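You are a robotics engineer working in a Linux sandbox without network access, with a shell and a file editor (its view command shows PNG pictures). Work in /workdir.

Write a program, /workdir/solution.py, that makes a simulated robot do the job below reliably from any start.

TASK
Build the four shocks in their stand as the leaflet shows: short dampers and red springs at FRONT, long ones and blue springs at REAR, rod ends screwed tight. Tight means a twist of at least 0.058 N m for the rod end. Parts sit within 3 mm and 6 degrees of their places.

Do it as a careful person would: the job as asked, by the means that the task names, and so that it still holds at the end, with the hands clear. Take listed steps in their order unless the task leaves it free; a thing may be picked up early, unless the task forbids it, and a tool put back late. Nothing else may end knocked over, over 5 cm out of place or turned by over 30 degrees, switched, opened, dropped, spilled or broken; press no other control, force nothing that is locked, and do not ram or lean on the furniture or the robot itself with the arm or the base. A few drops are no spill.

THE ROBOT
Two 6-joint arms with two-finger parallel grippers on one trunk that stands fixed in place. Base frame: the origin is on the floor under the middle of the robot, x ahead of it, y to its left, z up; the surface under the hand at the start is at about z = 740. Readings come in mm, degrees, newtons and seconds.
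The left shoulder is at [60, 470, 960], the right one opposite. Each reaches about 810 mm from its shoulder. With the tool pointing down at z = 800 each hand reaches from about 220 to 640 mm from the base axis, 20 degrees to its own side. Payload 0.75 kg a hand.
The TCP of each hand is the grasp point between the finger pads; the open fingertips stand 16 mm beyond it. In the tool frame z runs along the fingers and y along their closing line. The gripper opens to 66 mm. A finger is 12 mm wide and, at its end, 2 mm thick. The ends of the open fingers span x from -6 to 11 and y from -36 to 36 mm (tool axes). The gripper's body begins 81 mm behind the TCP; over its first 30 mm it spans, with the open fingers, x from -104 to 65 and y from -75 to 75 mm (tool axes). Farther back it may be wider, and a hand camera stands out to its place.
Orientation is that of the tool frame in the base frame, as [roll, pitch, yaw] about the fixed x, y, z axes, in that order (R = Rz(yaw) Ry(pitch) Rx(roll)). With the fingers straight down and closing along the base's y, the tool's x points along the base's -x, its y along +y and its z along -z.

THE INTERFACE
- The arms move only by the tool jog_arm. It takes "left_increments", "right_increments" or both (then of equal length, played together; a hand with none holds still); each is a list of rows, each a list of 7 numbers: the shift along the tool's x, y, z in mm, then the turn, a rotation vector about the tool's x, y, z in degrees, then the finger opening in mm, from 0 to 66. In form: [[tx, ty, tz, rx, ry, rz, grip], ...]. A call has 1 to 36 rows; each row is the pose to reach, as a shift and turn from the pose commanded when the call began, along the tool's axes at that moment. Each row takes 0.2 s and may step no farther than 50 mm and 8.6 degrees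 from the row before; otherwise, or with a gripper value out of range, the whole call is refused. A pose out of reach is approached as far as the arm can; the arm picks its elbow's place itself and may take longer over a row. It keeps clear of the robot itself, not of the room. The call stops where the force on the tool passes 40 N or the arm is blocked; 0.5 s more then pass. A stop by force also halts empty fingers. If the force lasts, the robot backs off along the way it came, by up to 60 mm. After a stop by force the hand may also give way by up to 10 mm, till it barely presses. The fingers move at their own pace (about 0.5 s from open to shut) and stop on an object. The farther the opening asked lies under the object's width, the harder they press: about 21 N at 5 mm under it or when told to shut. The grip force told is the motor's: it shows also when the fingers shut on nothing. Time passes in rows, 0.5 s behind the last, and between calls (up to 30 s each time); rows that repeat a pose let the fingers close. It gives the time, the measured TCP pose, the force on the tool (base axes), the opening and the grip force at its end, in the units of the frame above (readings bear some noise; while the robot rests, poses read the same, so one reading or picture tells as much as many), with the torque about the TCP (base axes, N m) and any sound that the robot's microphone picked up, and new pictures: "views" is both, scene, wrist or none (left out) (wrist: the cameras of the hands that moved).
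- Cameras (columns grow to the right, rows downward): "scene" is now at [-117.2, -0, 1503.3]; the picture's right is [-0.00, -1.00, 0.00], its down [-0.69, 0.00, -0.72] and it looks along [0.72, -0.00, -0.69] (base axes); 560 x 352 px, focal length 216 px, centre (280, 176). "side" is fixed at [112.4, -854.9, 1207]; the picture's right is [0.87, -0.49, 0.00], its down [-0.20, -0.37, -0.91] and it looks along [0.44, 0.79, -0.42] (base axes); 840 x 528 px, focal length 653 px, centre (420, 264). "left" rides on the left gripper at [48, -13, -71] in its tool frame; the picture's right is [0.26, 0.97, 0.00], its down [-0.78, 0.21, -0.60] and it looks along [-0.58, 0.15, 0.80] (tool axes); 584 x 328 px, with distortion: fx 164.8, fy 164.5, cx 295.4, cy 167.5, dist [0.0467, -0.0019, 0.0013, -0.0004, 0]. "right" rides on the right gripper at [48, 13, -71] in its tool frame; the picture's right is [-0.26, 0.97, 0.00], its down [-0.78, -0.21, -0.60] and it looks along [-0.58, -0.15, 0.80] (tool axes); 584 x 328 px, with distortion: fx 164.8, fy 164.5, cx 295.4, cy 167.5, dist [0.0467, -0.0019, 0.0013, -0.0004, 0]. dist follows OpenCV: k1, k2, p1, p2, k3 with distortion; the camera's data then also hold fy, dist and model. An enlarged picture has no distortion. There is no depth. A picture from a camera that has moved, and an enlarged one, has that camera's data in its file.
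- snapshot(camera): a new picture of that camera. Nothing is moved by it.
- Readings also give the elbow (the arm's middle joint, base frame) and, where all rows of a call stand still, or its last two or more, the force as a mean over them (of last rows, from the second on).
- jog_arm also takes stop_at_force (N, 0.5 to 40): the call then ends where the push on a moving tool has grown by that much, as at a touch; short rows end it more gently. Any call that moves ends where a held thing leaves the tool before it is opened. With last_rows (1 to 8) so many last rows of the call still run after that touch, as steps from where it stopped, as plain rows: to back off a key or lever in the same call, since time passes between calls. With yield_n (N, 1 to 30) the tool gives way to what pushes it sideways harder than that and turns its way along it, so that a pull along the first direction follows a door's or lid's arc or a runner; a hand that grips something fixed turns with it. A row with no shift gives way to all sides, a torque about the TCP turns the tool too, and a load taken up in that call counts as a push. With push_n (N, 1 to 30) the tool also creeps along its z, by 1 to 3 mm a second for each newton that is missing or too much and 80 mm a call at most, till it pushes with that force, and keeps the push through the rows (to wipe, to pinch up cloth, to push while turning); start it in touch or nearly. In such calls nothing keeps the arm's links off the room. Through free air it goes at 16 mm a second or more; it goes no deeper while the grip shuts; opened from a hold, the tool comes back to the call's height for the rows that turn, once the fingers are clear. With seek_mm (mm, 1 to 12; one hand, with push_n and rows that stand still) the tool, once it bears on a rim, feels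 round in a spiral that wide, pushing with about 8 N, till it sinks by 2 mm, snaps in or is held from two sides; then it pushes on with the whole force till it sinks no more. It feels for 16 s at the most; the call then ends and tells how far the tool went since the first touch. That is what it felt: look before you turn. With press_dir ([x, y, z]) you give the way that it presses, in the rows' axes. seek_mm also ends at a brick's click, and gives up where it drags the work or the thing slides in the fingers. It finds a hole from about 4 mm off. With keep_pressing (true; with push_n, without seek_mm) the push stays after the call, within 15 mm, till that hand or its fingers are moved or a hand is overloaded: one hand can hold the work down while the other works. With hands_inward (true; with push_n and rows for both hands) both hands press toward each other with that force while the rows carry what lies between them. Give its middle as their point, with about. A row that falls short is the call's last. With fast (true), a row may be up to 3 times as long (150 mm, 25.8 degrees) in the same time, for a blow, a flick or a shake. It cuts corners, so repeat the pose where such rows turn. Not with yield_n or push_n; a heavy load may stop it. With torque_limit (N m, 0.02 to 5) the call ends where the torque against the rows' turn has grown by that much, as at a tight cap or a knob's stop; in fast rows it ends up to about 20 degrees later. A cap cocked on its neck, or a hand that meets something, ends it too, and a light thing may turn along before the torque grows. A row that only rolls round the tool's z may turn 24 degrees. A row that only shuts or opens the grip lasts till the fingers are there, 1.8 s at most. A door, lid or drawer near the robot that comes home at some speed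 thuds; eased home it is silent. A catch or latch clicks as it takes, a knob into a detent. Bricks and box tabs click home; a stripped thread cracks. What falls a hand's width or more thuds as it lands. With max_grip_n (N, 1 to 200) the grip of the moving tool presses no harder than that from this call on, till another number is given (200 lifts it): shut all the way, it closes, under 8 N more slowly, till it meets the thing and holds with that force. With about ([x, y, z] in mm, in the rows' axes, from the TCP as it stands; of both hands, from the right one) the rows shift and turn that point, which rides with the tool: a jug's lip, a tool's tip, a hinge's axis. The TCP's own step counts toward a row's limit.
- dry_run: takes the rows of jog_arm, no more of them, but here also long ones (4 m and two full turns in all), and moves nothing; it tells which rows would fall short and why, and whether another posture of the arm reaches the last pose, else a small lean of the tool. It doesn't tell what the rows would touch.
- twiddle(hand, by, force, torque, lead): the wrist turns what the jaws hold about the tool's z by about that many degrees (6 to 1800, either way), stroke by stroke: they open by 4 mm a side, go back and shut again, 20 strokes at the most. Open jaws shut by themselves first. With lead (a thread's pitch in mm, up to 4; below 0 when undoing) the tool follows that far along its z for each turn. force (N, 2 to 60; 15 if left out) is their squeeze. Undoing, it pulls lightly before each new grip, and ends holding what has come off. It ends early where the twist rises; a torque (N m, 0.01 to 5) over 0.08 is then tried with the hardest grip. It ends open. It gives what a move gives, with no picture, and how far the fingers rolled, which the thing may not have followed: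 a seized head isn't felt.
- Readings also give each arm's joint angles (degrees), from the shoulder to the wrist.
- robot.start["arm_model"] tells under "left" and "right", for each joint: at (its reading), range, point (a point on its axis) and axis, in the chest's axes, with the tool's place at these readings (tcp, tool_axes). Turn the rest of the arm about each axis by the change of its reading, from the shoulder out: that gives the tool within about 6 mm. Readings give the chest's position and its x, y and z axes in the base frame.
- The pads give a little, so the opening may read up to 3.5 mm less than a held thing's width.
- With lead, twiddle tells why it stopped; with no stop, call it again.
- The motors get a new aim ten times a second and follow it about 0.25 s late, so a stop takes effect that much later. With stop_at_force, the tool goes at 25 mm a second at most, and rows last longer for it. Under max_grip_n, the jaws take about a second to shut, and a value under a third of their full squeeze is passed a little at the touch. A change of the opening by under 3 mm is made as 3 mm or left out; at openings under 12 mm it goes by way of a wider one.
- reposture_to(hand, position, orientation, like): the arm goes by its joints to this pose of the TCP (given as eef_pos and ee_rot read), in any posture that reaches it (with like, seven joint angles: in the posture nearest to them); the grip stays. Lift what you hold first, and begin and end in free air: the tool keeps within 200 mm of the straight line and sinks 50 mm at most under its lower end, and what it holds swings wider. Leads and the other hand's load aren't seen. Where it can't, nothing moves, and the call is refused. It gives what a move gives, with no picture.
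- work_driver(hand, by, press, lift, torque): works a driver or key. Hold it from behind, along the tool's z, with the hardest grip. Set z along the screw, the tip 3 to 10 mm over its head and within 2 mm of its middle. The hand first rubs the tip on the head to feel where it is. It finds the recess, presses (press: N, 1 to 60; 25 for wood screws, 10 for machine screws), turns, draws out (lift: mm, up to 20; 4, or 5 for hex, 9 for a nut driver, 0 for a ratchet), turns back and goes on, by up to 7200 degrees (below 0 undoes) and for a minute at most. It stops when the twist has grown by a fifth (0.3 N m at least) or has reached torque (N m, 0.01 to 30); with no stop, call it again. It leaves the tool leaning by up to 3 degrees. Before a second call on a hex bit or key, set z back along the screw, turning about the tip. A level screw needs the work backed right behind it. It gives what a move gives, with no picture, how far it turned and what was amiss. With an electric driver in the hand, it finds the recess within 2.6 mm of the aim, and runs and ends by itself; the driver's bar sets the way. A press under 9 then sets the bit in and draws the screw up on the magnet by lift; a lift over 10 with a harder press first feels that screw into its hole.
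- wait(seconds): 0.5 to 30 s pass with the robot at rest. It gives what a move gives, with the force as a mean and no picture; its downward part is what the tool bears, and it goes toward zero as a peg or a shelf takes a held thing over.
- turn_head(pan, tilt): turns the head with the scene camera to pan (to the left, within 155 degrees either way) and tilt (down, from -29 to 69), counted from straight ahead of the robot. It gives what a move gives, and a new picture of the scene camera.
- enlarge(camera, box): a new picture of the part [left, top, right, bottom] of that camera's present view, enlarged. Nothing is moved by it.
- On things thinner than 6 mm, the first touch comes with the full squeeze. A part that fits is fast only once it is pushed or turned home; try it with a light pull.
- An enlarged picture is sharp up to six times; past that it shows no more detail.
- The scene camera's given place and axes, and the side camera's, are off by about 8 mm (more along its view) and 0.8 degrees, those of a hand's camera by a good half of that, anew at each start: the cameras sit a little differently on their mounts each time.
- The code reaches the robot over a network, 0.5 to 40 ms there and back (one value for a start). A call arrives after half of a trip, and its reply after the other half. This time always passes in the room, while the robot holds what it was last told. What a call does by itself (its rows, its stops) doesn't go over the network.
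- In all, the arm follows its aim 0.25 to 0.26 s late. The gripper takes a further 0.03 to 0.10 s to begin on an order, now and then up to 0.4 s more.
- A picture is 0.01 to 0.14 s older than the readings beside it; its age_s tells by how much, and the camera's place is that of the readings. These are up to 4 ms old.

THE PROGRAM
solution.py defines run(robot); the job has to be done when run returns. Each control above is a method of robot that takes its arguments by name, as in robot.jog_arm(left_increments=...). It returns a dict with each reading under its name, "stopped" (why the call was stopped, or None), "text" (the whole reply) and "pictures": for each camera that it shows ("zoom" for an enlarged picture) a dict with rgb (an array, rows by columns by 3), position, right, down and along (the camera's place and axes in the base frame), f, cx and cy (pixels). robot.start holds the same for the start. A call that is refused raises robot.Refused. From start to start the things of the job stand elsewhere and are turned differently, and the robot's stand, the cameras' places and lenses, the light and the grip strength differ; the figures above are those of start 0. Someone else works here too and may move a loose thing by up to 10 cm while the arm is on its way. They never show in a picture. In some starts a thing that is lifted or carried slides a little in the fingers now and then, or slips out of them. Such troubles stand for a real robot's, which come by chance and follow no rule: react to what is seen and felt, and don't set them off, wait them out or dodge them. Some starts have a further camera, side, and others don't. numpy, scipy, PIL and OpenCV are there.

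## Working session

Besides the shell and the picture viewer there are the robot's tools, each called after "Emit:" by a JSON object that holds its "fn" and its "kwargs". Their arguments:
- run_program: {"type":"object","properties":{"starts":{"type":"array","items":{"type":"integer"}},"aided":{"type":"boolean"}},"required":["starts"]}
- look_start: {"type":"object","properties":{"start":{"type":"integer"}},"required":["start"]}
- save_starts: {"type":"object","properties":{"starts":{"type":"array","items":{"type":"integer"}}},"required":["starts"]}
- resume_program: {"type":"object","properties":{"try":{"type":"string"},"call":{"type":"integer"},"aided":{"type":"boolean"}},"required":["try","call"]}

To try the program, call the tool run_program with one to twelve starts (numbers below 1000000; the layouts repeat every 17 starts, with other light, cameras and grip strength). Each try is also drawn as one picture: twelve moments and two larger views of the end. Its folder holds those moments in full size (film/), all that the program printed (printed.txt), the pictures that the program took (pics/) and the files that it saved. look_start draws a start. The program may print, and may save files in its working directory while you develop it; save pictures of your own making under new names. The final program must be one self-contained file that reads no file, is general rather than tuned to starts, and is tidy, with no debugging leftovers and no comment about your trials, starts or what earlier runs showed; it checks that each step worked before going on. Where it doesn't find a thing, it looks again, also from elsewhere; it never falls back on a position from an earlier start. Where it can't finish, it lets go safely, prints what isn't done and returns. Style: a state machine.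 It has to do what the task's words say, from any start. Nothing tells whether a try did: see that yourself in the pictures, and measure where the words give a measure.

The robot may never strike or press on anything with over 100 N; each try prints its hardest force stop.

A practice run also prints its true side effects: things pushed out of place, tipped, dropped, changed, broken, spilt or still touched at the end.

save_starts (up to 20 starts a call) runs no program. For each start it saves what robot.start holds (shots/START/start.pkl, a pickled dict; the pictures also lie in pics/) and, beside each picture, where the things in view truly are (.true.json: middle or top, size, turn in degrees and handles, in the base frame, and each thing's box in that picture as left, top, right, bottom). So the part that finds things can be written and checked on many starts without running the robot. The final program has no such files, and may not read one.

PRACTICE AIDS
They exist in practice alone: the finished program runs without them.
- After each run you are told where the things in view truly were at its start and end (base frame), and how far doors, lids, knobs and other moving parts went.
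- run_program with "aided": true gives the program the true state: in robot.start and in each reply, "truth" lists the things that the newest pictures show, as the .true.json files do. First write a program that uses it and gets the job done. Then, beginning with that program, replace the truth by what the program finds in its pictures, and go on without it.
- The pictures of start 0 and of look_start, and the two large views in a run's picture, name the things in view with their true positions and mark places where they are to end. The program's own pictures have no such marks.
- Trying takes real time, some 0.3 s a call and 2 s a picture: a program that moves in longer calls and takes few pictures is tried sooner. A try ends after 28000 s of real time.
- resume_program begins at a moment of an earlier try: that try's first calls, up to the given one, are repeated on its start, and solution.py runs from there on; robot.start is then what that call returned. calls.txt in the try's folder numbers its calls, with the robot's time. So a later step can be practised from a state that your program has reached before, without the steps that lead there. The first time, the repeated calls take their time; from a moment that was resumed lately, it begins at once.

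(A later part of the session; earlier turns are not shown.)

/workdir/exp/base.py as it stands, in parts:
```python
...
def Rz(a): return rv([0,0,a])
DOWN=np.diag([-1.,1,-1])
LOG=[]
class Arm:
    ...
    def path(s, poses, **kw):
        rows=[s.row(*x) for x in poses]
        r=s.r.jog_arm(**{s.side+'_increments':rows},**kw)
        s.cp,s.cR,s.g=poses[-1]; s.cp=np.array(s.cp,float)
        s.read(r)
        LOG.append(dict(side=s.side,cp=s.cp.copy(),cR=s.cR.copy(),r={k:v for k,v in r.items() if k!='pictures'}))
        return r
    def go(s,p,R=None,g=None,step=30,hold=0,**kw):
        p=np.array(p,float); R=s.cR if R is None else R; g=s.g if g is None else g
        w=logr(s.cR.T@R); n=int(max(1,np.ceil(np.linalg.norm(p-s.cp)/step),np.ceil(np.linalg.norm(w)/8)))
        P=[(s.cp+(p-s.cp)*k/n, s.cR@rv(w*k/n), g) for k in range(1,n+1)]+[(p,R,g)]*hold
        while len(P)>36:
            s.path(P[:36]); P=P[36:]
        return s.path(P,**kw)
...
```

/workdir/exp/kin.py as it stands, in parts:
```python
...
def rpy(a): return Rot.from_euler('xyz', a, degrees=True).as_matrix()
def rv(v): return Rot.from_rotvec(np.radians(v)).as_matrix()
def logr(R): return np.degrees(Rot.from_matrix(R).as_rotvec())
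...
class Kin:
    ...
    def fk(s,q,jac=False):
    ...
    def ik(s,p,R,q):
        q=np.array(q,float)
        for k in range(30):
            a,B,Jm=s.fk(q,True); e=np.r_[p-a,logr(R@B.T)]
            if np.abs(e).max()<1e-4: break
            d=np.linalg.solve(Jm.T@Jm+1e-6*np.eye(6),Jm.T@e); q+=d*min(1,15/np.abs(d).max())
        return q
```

View /workdir/v/a.png

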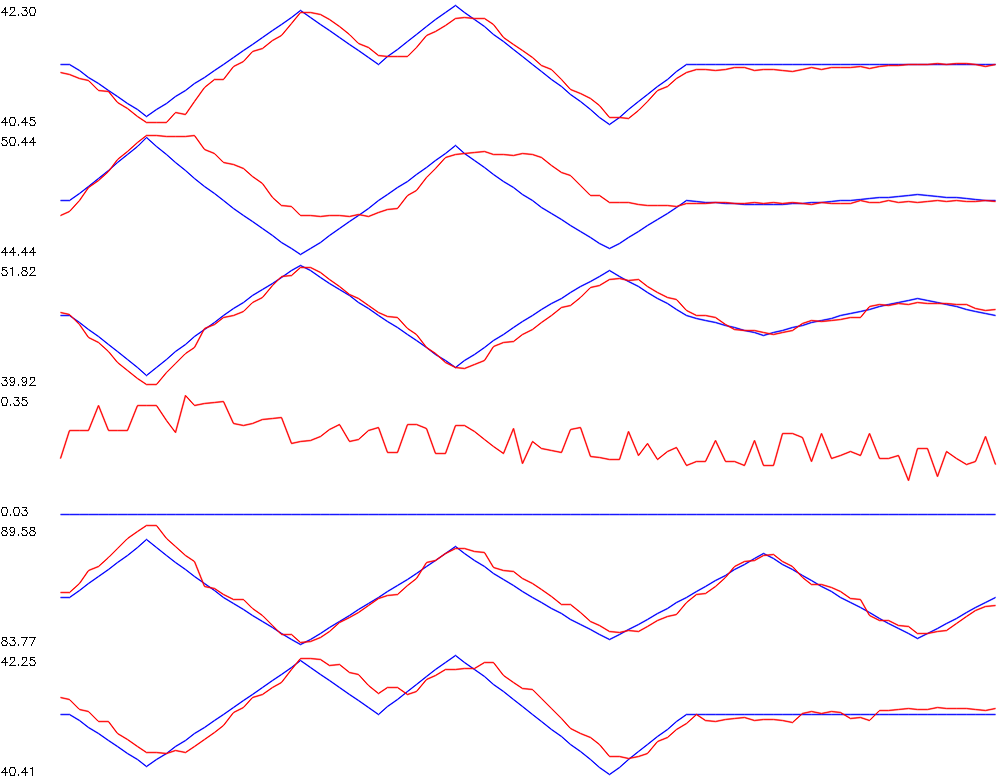

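```bash
cd /workdir; ls runs/004_start3/pics/*.png | wc -l; ls -la runs/004_start3/; python3 - <<'E'
import pickle,numpy as np
from PIL import Image
D=pickle.load(open('runs/004_start3/D.pkl','rb'))
ims=[D[i]['r']['pictures'][D[i]['side']]['rgb'] for i in (0,4,5,9,18,20)]
Image.fromarray(np.vstack([np.hstack(ims[i:i+2]) for i in (0,2,4)])).save('v/a.png')
E
```

```text
30
total 15852
drwxr-xr-x 4 agent agent     4096 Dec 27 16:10 .
drwxr-xr-x 7 agent agent     4096 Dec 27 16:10 ..
-rw-r--r-- 1 agent agent 15007415 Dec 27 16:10 D.pkl
-rw-r--r-- 1 agent agent      825 Jan  1  1970 calls.txt
drwxr-xr-x 2 agent agent     4096 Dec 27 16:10 film
-rw-r--r-- 1 agent agent  1188529 Jan  1  1970 film.png
-rw-r--r-- 1 agent agent     1088 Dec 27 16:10 null.npy
drwxr-xr-x 2 agent agent     4096 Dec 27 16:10 pics
-rw-r--r-- 1 agent agent       38 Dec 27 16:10 printed.txt
-rw-r--r-- 1 agent agent     2673 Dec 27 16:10 solution.py
```

View /workdir/v/a.png

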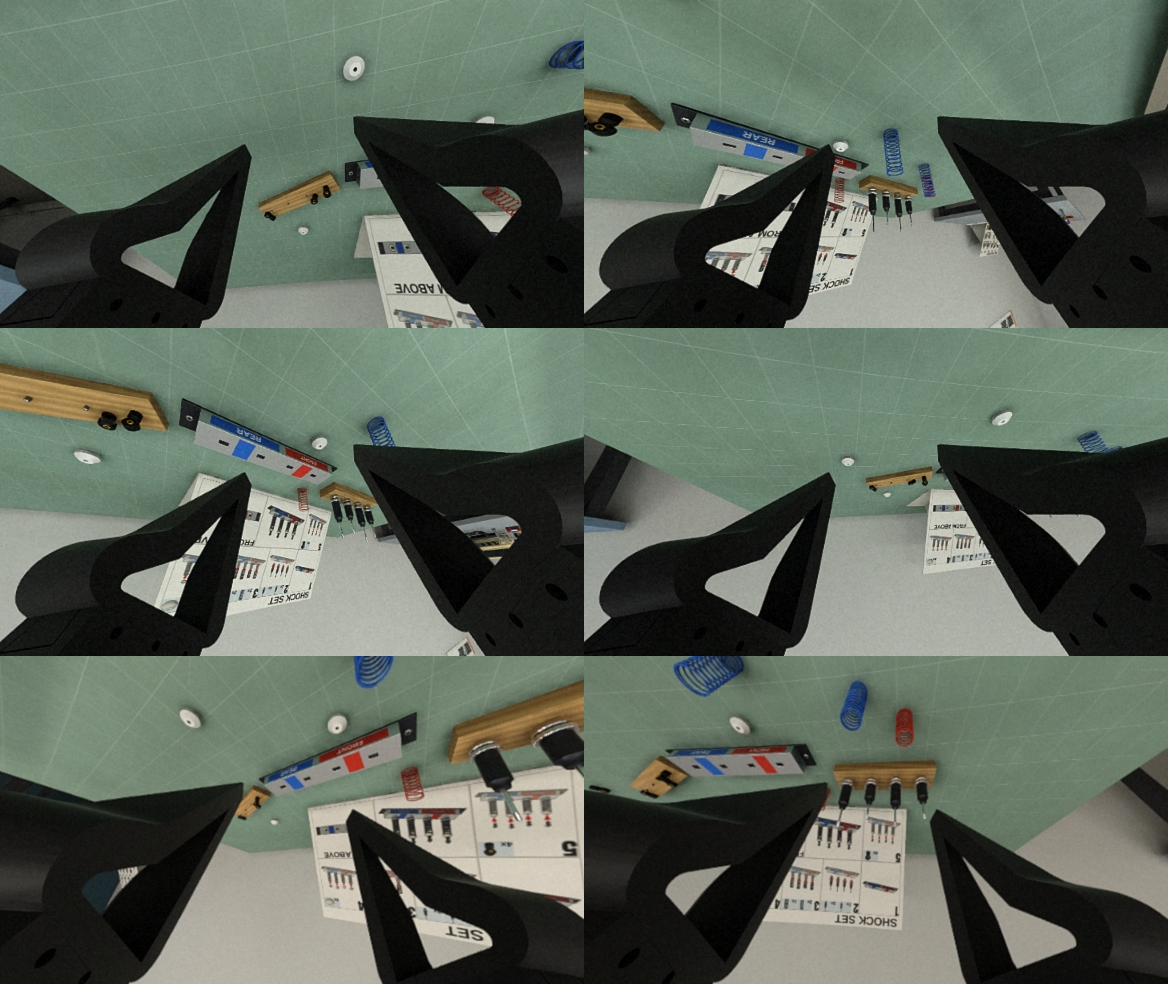

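```bash
cd /workdir; cat > exp/rect.py <<'E'
import pickle,numpy as np,cv2
def proj(p,P):
    d=P-p['position']; z=d@p['along']; x=d@p['right']/z; y=d@p['down']/z
    if 'dist' in p:
        k1,k2,p1,p2,k3=p['dist']; r2=x*x+y*y; k=1+r2*(k1+r2*(k2+r2*k3))
        x,y=x*k+2*p1*x*y+p2*(r2+2*x*x),y*k+p1*(r2+2*y*y)+2*p2*x*y
    u=p['f']*x+p['cx']; v=p.get('fy',p['f'])*y+p['cy']
    u[z<=0]=-1e3
    return u,v
def rect(p,x0,x1,y0,y1,res,z=740):
    X,Y=np.meshgrid(np.arange(x1,x0,-res),np.arange(y1,y0,-res),indexing='ij')
    u,v=proj(p,np.stack([X,Y,X*0+z],-1))
    return cv2.remap(p['rgb'],(u-.5).astype(np.float32),(v-.5).astype(np.float32),cv2.INTER_CUBIC)
if __name__=='__main__':
    out=[]
    for s in (0,5):
        st=pickle.load(open(f'shots/{s}/start.pkl','rb'))
        im=rect(st['pictures']['side'],200,900,-750,750,1.25).astype(np.float32)
        g=im.mean(2); hp=cv2.GaussianBlur(g,(0,0),.8)-cv2.medianBlur(g.astype(np.uint8),15)
        out.append(np.clip(im*.8+hp[...,None].clip(-10,10)*6,0,255).astype(np.uint8))
    cv2.imwrite('v/a.png',np.vstack(out)[...,::-1])
E
python3 exp/rect.py
```

```text
(no output)
```

View /workdir/v/a.png

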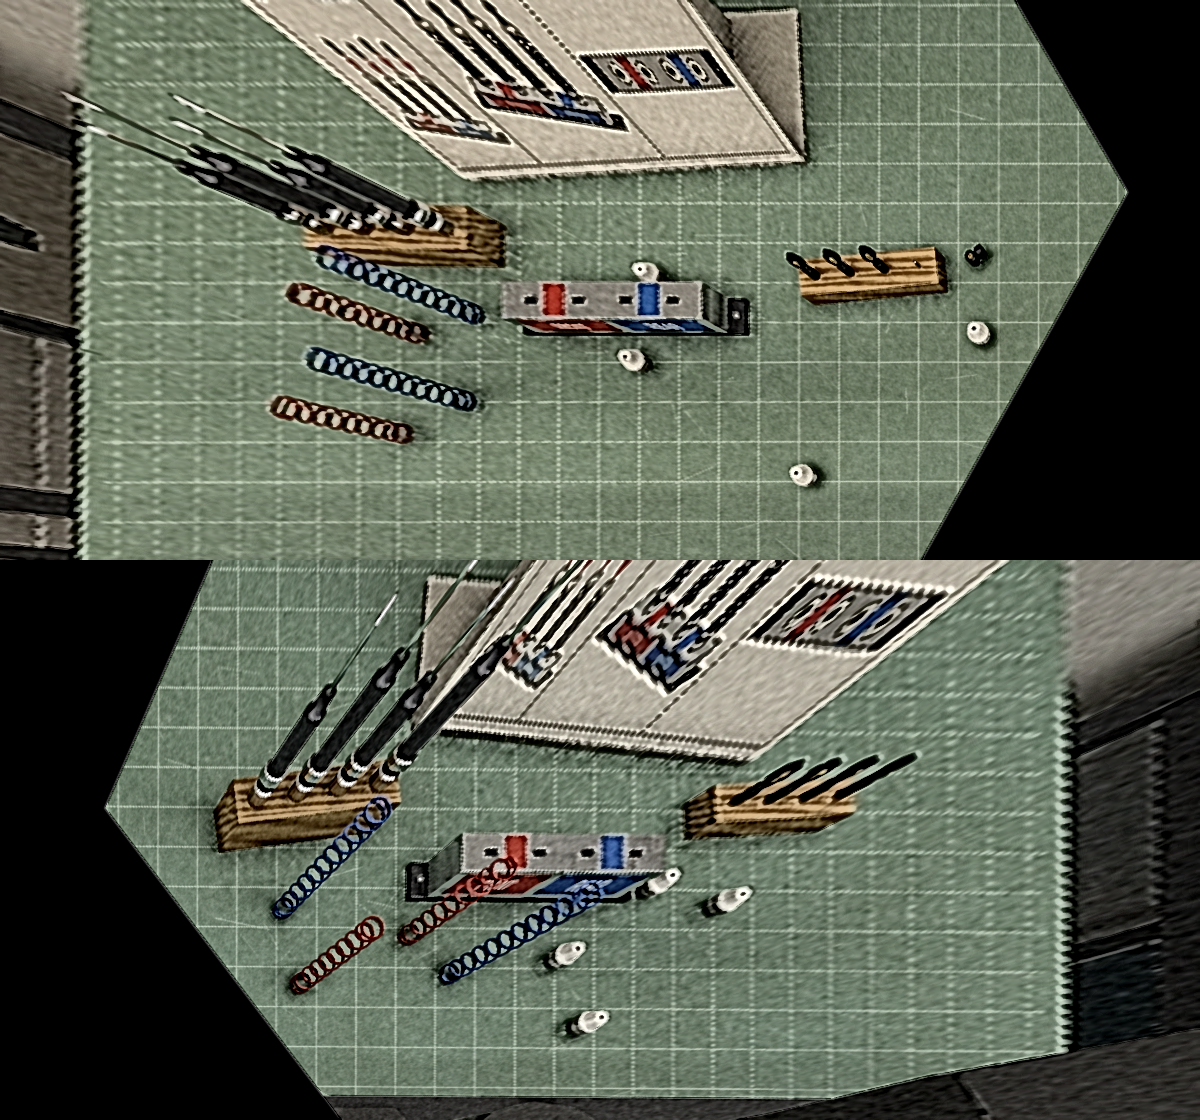

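```bash
cd /workdir; cat > exp/grid.py <<'E'
import numpy as np, cv2
from kin import rv, logr
PITCH=50.0; TABLE=740.0
class View:
    def __init__(s,p):
        s.rgb=p['rgb']; s.h,s.w=s.rgb.shape[:2]
        s.f=p['f']; s.fy=p.get('fy',p['f']); s.cx=p['cx']-.5; s.cy=p['cy']-.5
        s.dist=np.array(p['dist'],float) if 'dist' in p else None
        U,_,Vt=np.linalg.svd(np.array([p['right'],p['down'],p['along']],float).T)
        s.R=U@Vt; s.p=np.array(p['position'],float)
    def pix(s,c):
        z=np.maximum(c[...,2],1e-3); x=c[...,0]/z; y=c[...,1]/z
        if s.dist is not None:
            k1,k2,p1,p2,k3=s.dist; r2=np.minimum(x*x+y*y,9); k=1+r2*(k1+r2*(k2+r2*k3))
            x,y=x*k+2*p1*x*y+p2*(r2+2*x*x),y*k+p1*(r2+2*y*y)+2*p2*x*y
        return np.stack([s.f*x+s.cx,s.fy*y+s.cy],-1)
    def project(s,P): return s.pix((np.asarray(P,float)-s.p)@s.R)
    def crays(s,uv):
        uv=np.asarray(uv,float); x0=(uv[...,0]-s.cx)/s.f; y0=(uv[...,1]-s.cy)/s.fy; x,y=x0,y0
        if s.dist is not None:
            k1,k2,p1,p2,k3=s.dist
            for _ in range(12):
                r2=x*x+y*y; k=1+r2*(k1+r2*(k2+r2*k3))
                x,y=(x0-2*p1*x*y-p2*(r2+2*x*x))/k,(y0-p1*(r2+2*y*y)-2*p2*x*y)/k
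        return np.stack([x,y,np.ones_like(x)],-1)
    def rays(s,uv): return s.crays(uv)@s.R.T
    def hit(s,uv,z):
        d=s.rays(uv); return s.p+d*((z-s.p[2])/d[...,2])[...,None]
def sample(im,uv):
    sh=uv.shape[:-1]; a=uv.reshape(-1,2).astype(np.float32); n=len(a); pad=(-n)%512
    a=np.vstack([a,np.zeros((pad,2),np.float32)]).reshape(-1,512,2)
    o=cv2.remap(im,a,None,cv2.INTER_LINEAR,borderMode=cv2.BORDER_CONSTANT)
    return o.reshape((-1,)+im.shape[2:])[:n].reshape(sh+im.shape[2:])
def ridge(v):
    im=v.rgb.astype(np.float32); b=cv2.GaussianBlur(im,(0,0),1.0)
    r,g,bl=b[...,0],b[...,1],b[...,2]
    m=((g>1.08*r)&(g>1.04*bl)&(g>45)).astype(np.uint8)
    m=cv2.morphologyEx(m,cv2.MORPH_CLOSE,np.ones((2,2)))
    m=cv2.erode(m,np.ones((5,5)),borderValue=0).astype(np.float32)
    L=np.log(im.sum(2)+10); bg=cv2.GaussianBlur(L*m,(0,0),3)/(cv2.GaussianBlur(m,(0,0),3)+1e-4)
    return np.clip(L-bg,-.08,.15)*m,m
def coarse(v,hp,m,span=7.5):
    s=cv2.GaussianBlur(hp,(0,0),1.0); mm=cv2.erode(m,np.ones((3,3)))>0
    yy,xx=np.nonzero(mm); c=v.crays(np.c_[xx,yy]); d=c@v.R.T
    ok=d[:,2]<-.45*np.linalg.norm(d,axis=1); c=c[ok]; w=s[yy,xx][ok]
    i=np.argsort(-w)[:max(300,min(1500,len(w)//20))]; c=c[i].astype(np.float32); w=w[i].astype(np.float32)
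    h0=v.p[2]-TABLE; best=(0,); mid=np.zeros(3); hm=h0
    for step,n,hs in((1.5,int(span/1.5),np.arange(-15,16,5.)),(.5,2,np.arange(-4,5,2.))):
        g=np.arange(-n,n+1)*step; W=np.stack(np.meshgrid(g,g,g),-1).reshape(-1,3)+mid
        Rs=(rv(W)@v.R).astype(np.float32); d=np.einsum('kij,nj->kin',Rs,c); XY=d[:,:2]/-d[:,2:]
        for h in hs+hm:
            a=XY*np.float32(h*2*np.pi/PITCH); S=(np.cos(a)@w+1j*(np.sin(a)@w))/w.sum(); sc=np.abs(S).sum(1); k=sc.argmax()
            if sc[k]>best[0]: best=(sc[k],W[k],h,S[k])
        mid,hm=best[1],best[2]
    return rv(best[1])@v.R,best[2],-np.angle(best[3])/2/np.pi*PITCH,best[0]
def refine(v,hp,m,org,ranges=(4,2.5,2),far=450):
    c=np.round((v.p[:2]-org)/PITCH); k=np.arange(-9,10); t=np.arange(-9,10,.5)
    K,T=[a.ravel() for a in np.meshgrid(k,t)]
    A=np.r_[np.c_[K,T],np.c_[T,K]]; E=np.r_[np.tile([0,1.],(len(K),1)),np.tile([1.,0],(len(K),1))]
    u=np.linspace(.04,.46,12)
    S=((A+c)[:,None]+E[:,None]*u[:,None])*PITCH+org; S=np.concatenate([S,np.full(S.shape[:2]+(1,),TABLE)],-1)
    cam=(S[:,6]-v.p)@v.R; px=v.pix(cam); dist=np.linalg.norm(cam,axis=1)
    ok=(cam[:,2]>.3*dist)&(dist<far)&(dist<4*(v.p[2]-TABLE))&(px[:,0]>0)&(px[:,0]<v.w)&(px[:,1]>0)&(px[:,1]<v.h); S=S[ok]
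    for rg in ranges:
        px=v.project(S); tn=px[:,-1]-px[:,0]; ln=np.linalg.norm(tn,axis=1); N=np.c_[-tn[:,1],tn[:,0]]/ln[:,None]
        off=np.arange(-rg-1.5,rg+1.51,.5); uv=px[:,:,None]+N[:,None,None]*off[:,None]
        pr=sample(hp,uv).mean(1); cov=sample(m,uv).mean((1,2))
        pr=.25*pr[:,:-2]+.5*pr[:,1:-1]+.25*pr[:,2:]; pr=.25*pr[:,:-2]+.5*pr[:,1:-1]+.25*pr[:,2:]; off=off[2:-2]
        j=pr[:,1:-1].argmax(1)+1; i=np.arange(len(j)); a,b,cc=pr[i,j-1],pr[i,j],pr[i,j+1]
        o=off[j]+.25*(a-cc)/np.minimum(a-2*b+cc,-1e-6); good=(cov>.8)&(b>.008)&(b>=a)&(b>=cc)
        if good.sum()<12: return None
        P=S[good].mean(1); Ng=N[good]; tg=(v.project(P)*Ng).sum(1)+o[good]; w0=np.minimum(b[good]/.03,1)*np.sqrt(np.minimum(ln[good],12)/12)
        for it in range(6):
            cam=(P-v.p)@v.R; r0=(v.pix(cam)*Ng).sum(1); Jm=[]
            for e in np.eye(3): Jm.append(((v.pix(cam-.01*e@v.R)*Ng).sum(1)-r0)/.01)
            for e in np.eye(3): Jm.append(((v.pix((P-v.p)@(rv(.01*e)@v.R))*Ng).sum(1)-r0)/.01)
            Jm=np.array(Jm).T; r=tg-r0; sc=max(.35,rg*.6**(it+1)); w=w0**2/(1+(r/sc)**2)**2
            H=Jm.T@(Jm*w[:,None])+1e-4*np.eye(6); dx=np.linalg.solve(H,Jm.T@(w*r)); v.p=v.p+dx[:3]; v.R=rv(dx[3:])@v.R
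    inl=np.abs(r)<.6
    return dict(n=int(inl.sum()),frac=inl.sum()/max(1,(cov>.8).sum()),rms=r[inl].std(),sd=np.sqrt(np.diag(np.linalg.inv(H)))*.2)
E
cat > exp/an2.py <<'E'
import pickle,sys,time; sys.path.insert(0,'exp')
from grid import *
from kin import *
np.set_printoptions(precision=2,suppress=True,linewidth=200)
for s in (0,3,5):
  D=pickle.load(open(f'runs/004_start{s}/D.pkl','rb')); org=None; out=[]
  for d in D:
    v=View(d['r']['pictures'][d['side']]); p0,R0=v.p.copy(),v.R.copy(); t=time.time()
    hp,m=ridge(v); R,h,ph,sc=coarse(v,hp,m)
    if org is None: org=(v.p[:2]-ph+25)%50-25
    xy=org+ph; xy+=np.round((p0[:2]-xy)/50)*50
    v.R=R; v.p=np.r_[xy,h+740]; q=refine(v,hp,m,org)
    out.append(dict(side=d['side'],r={k:x for k,x in d['r'].items() if k!='pictures'},p0=p0,R0=R0,p=v.p,R=v.R,q=q))
    if s==3: print(d['side'],'%.2f'%sc,v.p-p0,logr(v.R@R0.T),q and (q['n'],round(q['frac'],2),round(q['rms'],2),q['sd'][:3].max().round(2),q['sd'][3:].max().round(2)),'%.1f'%(time.time()-t))
  print(s,org); pickle.dump(out,open(f'/tmp/loc{s}.pkl','wb'))
E
python3 exp/an2.py | sed 's/np.float..//g'
```

```text
0 [ 18.85 -16.09]
right 0.98 [ 0.84 -2.66  5.54] [-0.78  1.28  4.7 ] (222, (0.97), (0.17), (0.17), (0.04)) 0.2
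right 0.72 [ 6.41 -0.53  5.65] [-0.52  1.03  4.67] (195, (0.95), (0.17), (0.16), (0.03)) 0.2
right 0.79 [-2.92 -0.35  5.04] [-0.77  1.53  4.71] (211, (0.95), (0.18), (0.15), (0.03)) 0.1
right 0.79 [ 6.51 -2.78  6.32] [-0.85  0.88  4.83] (184, (0.97), (0.21), (0.19), (0.04)) 0.1
right 0.83 [-18.02  -4.03  20.64] [-2.17  7.52  3.88] (46, (0.28), (0.21), (0.43), (0.11)) 0.1
right 0.69 [ 4.8  -3.48  3.5 ] [-2.5  -0.6   3.84] (146, (0.99), (0.18), (0.18), (0.05)) 0.1
right 0.66 [  4.3  -53.91   2.72] [-2.67 -0.88  3.67] (102, (0.99), (0.18), (0.36), (0.08)) 0.2
right 0.91 [ 0.95 -2.62  3.99] [-1.93  0.68  4.27] (200, (0.97), (0.18), (0.21), (0.05)) 0.2
right 0.97 [ 2.41 -1.81  6.08] [-0.45  1.21  4.63] (240, (0.96), (0.19), (0.14), (0.03)) 0.2
right 0.99 [ 1.48 -3.66  2.53] [-3.48  0.02  3.1 ] (204, (0.9), (0.19), (0.16), (0.04)) 0.2
right 0.93 [-1.16 -2.29  3.55] [-3.78  1.32  2.58] (202, (0.95), (0.17), (0.16), (0.04)) 0.2
right 0.86 [6.86 1.38 4.18] [ 0.06 -2.1   4.22] (171, (0.89), (0.19), (0.2), (0.05)) 0.2
right 0.92 [ 0.69 -1.92  5.98] [-0.51  1.45  4.85] (165, (0.97), (0.17), (1.07), (0.16)) 0.2
left 0.96 [-5.06  0.09 -2.4 ] [ 0.75 -2.28  0.05] (194, (0.98), (0.17), (0.28), (0.06)) 0.2
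left 0.91 [-5.    2.9  -0.71] [ 1.06 -2.04  0.06] (165, (0.94), (0.17), (0.23), (0.05)) 0.2
left 0.73 [-3.25 -1.56 -1.94] [ 0.71 -2.48  0.04] (175, (0.9), (0.17), (0.26), (0.05)) 0.2
left 0.85 [-7.24  1.04 -1.5 ] [-0.   -2.34  0.76] (192, (0.96), (0.18), (0.24), (0.05)) 0.2
left 0.84 [-7.83  0.73 -0.83] [-0.75 -1.33 -0.85] (161, (0.91), (0.2), (0.18), (0.05)) 0.2
left 0.68 [-6.8   0.53 -0.99] [-0.1  -1.58 -0.45] (132, (0.97), (0.16), (0.29), (0.07)) 0.2
left 0.67 [25.67 -0.45 24.68] [ 2.59  1.34 -3.07] (25, (0.31), (0.23), (1.81), (0.3)) 0.2
left 0.72 [-4.77  1.26 -1.35] [ 0.86 -1.66 -0.25] (130, (0.96), (0.16), (0.36), (0.08)) 0.2
left 1.01 [-4.18  3.02 -2.17] [ 1.22 -1.84 -0.28] (240, (0.97), (0.19), (0.21), (0.05)) 0.2
left 0.98 [-4.87  1.69 -1.47] [-0.1  -1.46 -1.25] (169, (0.91), (0.22), (0.25), (0.06)) 0.2
left 0.84 [-3.15 -2.53 -0.67] [-0.96 -1.85 -1.83] (164, (0.95), (0.18), (0.27), (0.07)) 0.2
left 0.92 [-6.66  7.38 -3.21] [ 2.55  0.11 -0.08] (155, (0.89), (0.2), (0.27), (0.06)) 0.2
left 0.98 [-0.76 -0.69 -2.43] [ 1.65 -1.77  1.04] (99, (0.93), (0.14), (2.71), (0.38)) 0.2
3 [-0.8   4.47]
5 [ 7.72 15.05]
```

```bash
cd /workdir; cat > exp/an3.py <<'E'
import pickle,sys,time; sys.path.insert(0,'exp')
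from kin import *
from scipy.optimize import least_squares
np.set_printoptions(precision=2,suppress=True,linewidth=200)
for s in (0,3,5):
  st=pickle.load(open(f'shots/{s}/start.pkl','rb')); L=pickle.load(open(f'/tmp/loc{s}.pkl','rb'))
  for side in('right','left'):
    K=Kin(st,side); D=[]
    for d in L:
        if d['side']!=side or not d['q'] or d['q']['frac']<.7: continue
        r=d['r']; p=np.array(r[side+'_eef_pos']); R=rpy(r[side+'_ee_rot']); q=K.ik(p,R,np.array(r[side+'_joint angles'])[J])
        e=d['p']-d['p0']; e[:2]=(e[:2]+25)%50-25
        D.append((q,R.T@(d['p0']-p),R.T@d['R0'],d['p0']+e,d['R'],d['q']['sd'],np.array(r[side+'_contact_force'])))
    cp=np.mean([d[1] for d in D],0); cR=Rot.from_matrix([d[2] for d in D]).mean().as_matrix()
    def model(x,q):
        p,R,Jm=K.fk(q,True); g=-Jm[2]*180/np.pi/500
        up=np.radians(q[1]+11.2); fo=np.radians(q[1]+q[2])
        dq=x[:6]+np.array([0,x[15]*g[1],x[16]*g[2],x[18]*g[3],x[17]*g[4],0])
        p,R=K.fk(q+dq); B=rv([x[19],x[20],0]); sh=K.pt[1]
        return sh+B@(p+R@(cp+x[6:9])-sh)+x[12:15], B@R@rv(x[9:12])@cR
    sig=np.r_[[3]*6,[4]*3,[.5]*3,[10,10,3],[2]*4,.3,.3]
    def res(x):
        o=[x/sig]
        for d in D:
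            p,R=model(x,d[0]); o.append(np.r_[d[3]-p,logr(d[4]@R.T)]/np.hypot(d[5],[.3,.3,.3,.1,.1,.1]))
        return np.concatenate(o)
    x=least_squares(res,np.zeros(21)).x
    E=np.array([np.r_[d[3]-model(x,d[0])[0],logr(d[4]@model(x,d[0])[1].T)] for d in D])
    print(s,side,len(D),'dq',x[:6],'cam',x[6:12],'base',x[12:15],'flex',x[15:19],x[19:],'\n   rms',E.std(0))
    if s==3 and side=='right': print(cp,np.c_[E,[d[0] for d in D]])
E
python3 exp/an3.py
```

```text
0 right 8 dq [ 0.65  0.05 -0.08 -1.98 -0.43 -2.16] cam [ 5.46 -0.96 -3.83 -0.22 -0.13 -0.03] base [ 16.99 -14.17   0.68] flex [-0.02 -0.04  0.32  0.02] [-0.19 -0.04] 
   rms [0.15 0.42 0.14 0.06 0.03 0.04]
0 left 6 dq [-0.33  0.29 -0.51  0.64 -0.04  3.25] cam [-3.01  2.64  3.11  0.17 -0.07 -0.11] base [ 15.24 -15.29   0.52] flex [-0.14 -0.11  0.43  0.1 ] [-0.13  0.09] 
   rms [0.09 0.17 0.19 0.04 0.06 0.03]
3 right 12 dq [-0.14  0.12 -0.54  0.41  1.43 -4.85] cam [ 0.51 -2.04 -3.87  0.31 -0.05 -0.11] base [3.32 4.8  0.79] flex [-0.14  0.49 -0.23  0.22] [-0.06  0.19] 
   rms [0.2  0.21 0.15 0.04 0.03 0.04]
[ 48.22  12.58 -70.49] [[   0.19   -0.24   -0.     -0.03    0.03   -0.02   38.34   19.78   92.84    0.38   66.52   38.15]
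 [  -0.11    0.39   -0.01   -0.08   -0.01   -0.03   38.37   19.87   93.31    0.43   66.37  -21.75]
 [  -0.12    0.24   -0.19   -0.05   -0.02    0.01   38.46   19.91   93.31    0.35   66.43   77.98]
 [   0.11   -0.43    0.03    0.03    0.02    0.1    59.85   41.53   56.66    0.07   81.64   10.19]
 [  -0.02    0.11    0.16   -0.01    0.      0.02   49.65   24.35   91.28   -4.01   36.48    7.29]
 [   0.31    0.01    0.08    0.02   -0.03   -0.04   46.57   29.98   74.11   -1.03   41.16    1.86]
 [  -0.2     0.04   -0.14   -0.02    0.01   -0.03   24.26    6.04  109.6    -1.17   45.21    4.9 ]
 [  -0.01    0.06   -0.05    0.05   -0.02   -0.03   26.53   -7.29  130.98    0.39   56.52    6.17]
 [  -0.04   -0.12   -0.17    0.01   -0.01    0.02   31.37  -24.92  155.05  -22.16   16.78   31.21]
 [   0.07    0.11    0.      0.07   -0.02   -0.01   50.23  -15.08  147.15  -48.93   45.46  104.7 ]
 [  -0.09   -0.16    0.39    0.03   -0.     -0.02    3.7   -16.01  148.27   50.61   43.77 -102.49]
 [   0.51    0.08    0.06   -0.01    0.1     0.05   25.75  -17.66  110.35    0.7    86.91   25.77]]
3 left 12 dq [ 0.78 -0.39  0.17 -2.54 -1.44  1.68] cam [ 2.41 -0.99  0.28  0.31  0.25 -0.04] base [-4.12  2.76  0.78] flex [ 0.    0.26 -0.16 -0.13] [0.16 0.19] 
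   rms [0.65 0.56 0.16 0.07 0.08 0.03]
5 right 5 dq [-0.7   6.17 -1.87 -4.36 -1.4   0.54] cam [24.19  8.08 12.39 -1.   -0.27 -0.01] base [ 8.36 -6.25 24.62] flex [-2.91 -2.16 11.78  3.28] [-0.07 -0.02] 
   rms [3.63 8.19 6.48 0.68 0.64 0.3 ]
5 left 6 dq [-1.37 -0.2   0.05  4.16  1.89  5.2 ] cam [-1.75  1.53 -4.    0.3   0.7  -0.16] base [15.03 18.64 -0.5 ] flex [ 0.06  0.18 -0.61  0.24] [-0.26 -0.01] 
   rms [0.13 0.11 0.1  0.02 0.02 0.02]
```

```bash
cd /workdir; cat exp/base.py > solution.py; cat >> solution.py <<'E'
def tool(az,tilt): return Rz(az)@rv([0,-tilt,0])@DOWN
def run(robot):
    A=Arm(robot,'right')
    A.go([420,-150,920],tool(42,25))
    e=np.array([.74,.67,0])
    A.go(A.cp+e*20)
    for st in (0.002,0.02,0.1,0.3,1.0):
        for k in range(25): A.go(A.cp+e*st)
    for k in range(25): A.go(A.cp+e*1.0,step=0.25,hold=2)
    t=np.array([-.67,.74,0])
    for k in range(40): A.go(A.cp+t*0.3)
    for k in range(40): A.go(A.cp-t*0.3)
    for k in range(40): A.go(A.cp-[0,0,0.5])
    for k in range(40): A.go(A.cp+[0,0,0.5])
    pickle.dump(LOG,open('log.pkl','wb'))
E
cat > exp/plot.py <<'E'
import numpy as np,cv2
def plot(series,fn,h=130,w=1100):
    im=np.full((h*len(series),w,3),255,np.uint8)
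    for k,ss in enumerate(series):
        lo=min(np.min(x) for x in ss);hi=max(np.max(x) for x in ss)
        for x,c in zip(ss,[(255,0,0),(0,0,255),(0,150,0),(0,0,0)]):
            x=np.array(x); pts=np.c_[np.linspace(60,w-5,len(x)),k*h+5+(h-10)*(hi-x)/(hi-lo+1e-9)].astype(np.int32)
            cv2.polylines(im,[pts],False,c,1,cv2.LINE_AA)
        cv2.putText(im,'%.2f'%hi,(0,k*h+15),0,.4,(0,0,0));cv2.putText(im,'%.2f'%lo,(0,k*h+h-5),0,.4,(0,0,0))
        cv2.line(im,(0,k*h),(w,k*h),(200,200,200))
    cv2.imwrite(fn,im)
E
```

```text
(no output)
```

Emit:
{"fn": "run_program", "kwargs": {"starts": [5]}}

```text
start 5: the program ran to its end; ended at 254 s after 312 calls; force stops 0; side effects: none; picture: runs/005_start5/film.png
truly, at the start (base frame, mm): short damper middle [585.0, 357.0, 801.0], turned -91.0 degrees; red spring middle [439.0, 236.0, 769.0], turned 78.0 degrees; spring cup middle [498.0, -60.0, 747.0], turned 93.0 degrees; short damper middle [572.0, 452.0, 801.0], turned -84.0 degrees; red spring middle [377.0, 372.0, 769.0], turned -39.0 degrees; spring cup middle [476.0, -146.0, 747.0], turned 128.0 degrees; long damper middle [578.0, 405.0, 809.0], turned -77.0 degrees; blue spring middle [391.0, 185.0, 777.0], turned 170.0 degrees; spring cup middle [326.0, 25.0, 747.0], turned 74.0 degrees; long damper middle [591.0, 310.0, 809.0], turned -70.0 degrees; blue spring middle [471.0, 393.0, 777.0], turned 84.0 degrees; spring cup middle [409.0, 54.0, 747.0], turned 172.0 degrees; rod end middle [586.0, -134.0, 766.0], turned -98.0 degrees; rod end middle [589.0, -176.0, 766.0], turned -88.0 degrees; rod end middle [592.0, -218.0, 766.0], turned -78.0 degrees; rod end middle [595.0, -260.0, 766.0], turned -68.0 degrees
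truly, at the end (base frame, mm): short damper middle [585.0, 357.0, 801.0], turned -91.0 degrees; red spring middle [439.0, 236.0, 769.0], turned 78.0 degrees; spring cup middle [498.0, -60.0, 747.0], turned 93.0 degrees; short damper middle [572.0, 452.0, 801.0], turned -84.0 degrees; red spring middle [377.0, 372.0, 769.0], turned -39.0 degrees; spring cup middle [476.0, -146.0, 747.0], turned 128.0 degrees; long damper middle [578.0, 405.0, 809.0], turned -77.0 degrees; blue spring middle [391.0, 185.0, 777.0], turned 170.0 degrees; spring cup middle [326.0, 25.0, 747.0], turned 74.0 degrees; long damper middle [591.0, 310.0, 809.0], turned -70.0 degrees; blue spring middle [471.0, 393.0, 777.0], turned 84.0 degrees; spring cup middle [409.0, 54.0, 747.0], turned 172.0 degrees; rod end middle [586.0, -134.0, 766.0], turned -98.0 degrees; rod end middle [589.0, -176.0, 766.0], turned -88.0 degrees; rod end middle [592.0, -218.0, 766.0], turned -78.0 degrees; rod end middle [595.0, -260.0, 766.0], turned -68.0 degrees
```

```bash
cd /workdir; cat > exp/an4.py <<'E'
import pickle,sys,numpy as np
sys.path.insert(0,'exp')
from kin import *; from plot import plot
st=pickle.load(open('shots/5/start.pkl','rb')); K=Kin(st,'right')
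L=pickle.load(open('runs/005_start5/log.pkl','rb'))
C=[];M=[];T=[]
for l in L:
    r=l['r']; q=np.array(r['right_joint angles'])[J]
    qm=K.ik(np.array(r['right_eef_pos']),rpy(r['right_ee_rot']),q); qc=K.ik(l['cp'],l['cR'],q)
    C.append(qc);M.append(qm); Jm=K.fk(qm,True)[2]
    T.append(Jm[:3].T@np.array(r['right_contact_force'])*180/np.pi/1000+Jm[3:].T@np.array(r['right_wrist_torque']))
C,M,T=map(np.array,(C,M,T))
plot([[M[:,j]-C[:,j]] for j in (0,1,2,4)]+[[T[:,j]] for j in (0,1,2,4)],'v/a.png',h=110)
E
python3 exp/an4.py
```

```text
(no output)
```

View /workdir/v/a.png

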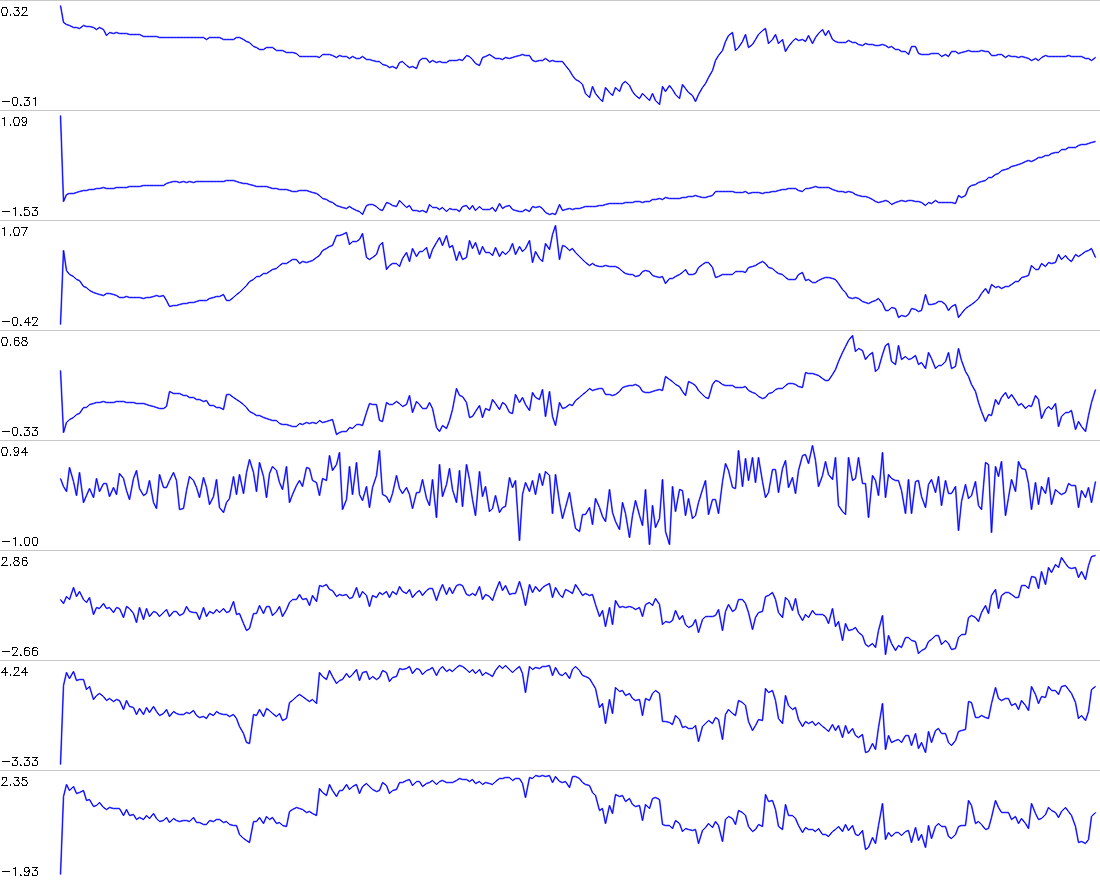

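```bash
cd /workdir; cat exp/base.py > solution.py; cat >> solution.py <<'E'
def tool(az,tilt): return Rz(az)@rv([0,-tilt,0])@DOWN
def run(robot):
    A=Arm(robot,'right'); B=Arm(robot,'left')
    B.go([250,450,1050],DOWN)
    R0=tool(90,90); D=[]
    A.go([300,-30,1050],tool(45,45)); A.go([300,50,1100],R0)
    for g in (66,20):
      for roll in list(range(-150,151,30))[::1 if g==66 else -1]:
        r=A.go(A.cp,R0@Rz(roll+16),g,hold=3)
        z=robot.enlarge(camera='scene',box=[235,125,385,219])
        D.append(dict(r=r,z=z['pictures']['zoom'],roll=roll,g=g))
    pickle.dump(D,open('D.pkl','wb'))
E
```

```text
(no output)
```

Emit:
{"fn": "run_program", "kwargs": {"starts": [0]}}

```text
start 0: the program ran to its end; ended at 52 s after 47 calls; force stops 0; side effects: none; picture: runs/006_start0/film.png
truly, at the start (base frame, mm): short damper middle [596.0, 191.0, 801.0], turned -100.0 degrees; red spring middle [484.0, 225.0, 769.0], turned -122.0 degrees; spring cup middle [481.0, -481.0, 747.0], turned -16.0 degrees; short damper middle [597.0, 287.0, 801.0], turned -93.0 degrees; red spring middle [359.0, 242.0, 769.0], turned -51.0 degrees; spring cup middle [553.0, -74.0, 747.0], turned 103.0 degrees; long damper middle [596.0, 239.0, 809.0], turned -86.0 degrees; blue spring middle [400.0, 164.0, 777.0], turned 67.0 degrees; spring cup middle [305.0, -265.0, 747.0], turned -77.0 degrees; long damper middle [595.0, 143.0, 809.0], turned -79.0 degrees; blue spring middle [509.0, 155.0, 777.0], turned 105.0 degrees; spring cup middle [447.0, -57.0, 747.0], turned -5.0 degrees; rod end middle [545.0, -289.0, 766.0], turned -97.0 degrees; rod end middle [549.0, -331.0, 766.0], turned -87.0 degrees; rod end middle [553.0, -372.0, 766.0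], turned -77.0 degrees; rod end middle [579.0, -476.0, 745.0], turned -148.0 degrees
truly, at the end (base frame, mm): short damper middle [596.0, 191.0, 801.0], turned -100.0 degrees; red spring middle [484.0, 225.0, 769.0], turned -122.0 degrees; spring cup middle [481.0, -481.0, 747.0], turned -16.0 degrees; short damper middle [597.0, 287.0, 801.0], turned -93.0 degrees; red spring middle [359.0, 242.0, 769.0], turned -51.0 degrees; spring cup middle [553.0, -74.0, 747.0], turned 103.0 degrees; long damper middle [596.0, 239.0, 809.0], turned -86.0 degrees; blue spring middle [400.0, 164.0, 777.0], turned 67.0 degrees; spring cup middle [305.0, -265.0, 747.0], turned -77.0 degrees; long damper middle [595.0, 143.0, 809.0], turned -79.0 degrees; blue spring middle [509.0, 155.0, 777.0], turned 105.0 degrees; spring cup middle [447.0, -57.0, 747.0], turned -5.0 degrees; rod end middle [545.0, -289.0, 766.0], turned -97.0 degrees; rod end middle [549.0, -331.0, 766.0], turned -87.0 degrees; rod end middle [553.0, -372.0, 766.0], turned -77.0 degrees; rod end middle [579.0, -476.0, 745.0], turned -148.0 degrees
```

```bash
cd /workdir; cat > exp/an5.py <<'E'
import pickle,sys,numpy as np,cv2
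sys.path.insert(0,'exp')
from kin import *; from grid import *
D=pickle.load(open('runs/006_start0/D.pkl','rb'))
out=[]
for i in (0,3,6,9,12,15):
    d=D[i]; v=View(d['z']); p=np.array(d['r']['right_eef_pos']); R=rpy(d['r']['right_ee_rot'])
    im=(255*(v.rgb/255.)**.5).astype(np.uint8).copy()
    c=R.T@(v.p-p); ax=0 if abs(c[1])>abs(c[0]) else 1
    for z in range(-200,21,20):
        for a in range(-120,121,20):
            P=np.zeros(3);P[2]=z;P[ax]=a; u=v.project(p+R@P); cv2.circle(im,tuple(np.round(u).astype(int)),2 if a==0 or z==0 else 1,(255,0,0),-1)
    P=np.zeros(3);P[ax]=100; cv2.putText(im,'+'+'xy'[ax]+'100 '+str((c/np.linalg.norm(c)).round(2)),tuple(np.round(v.project(p+R@P)).astype(int)),0,.45,(255,255,0))
    out.append(im)
cv2.imwrite('v/a.png',np.vstack([np.hstack(out[i:i+2]) for i in (0,2,4)])[...,::-1])
E
python3 exp/an5.py
```

```text
(no output)
```

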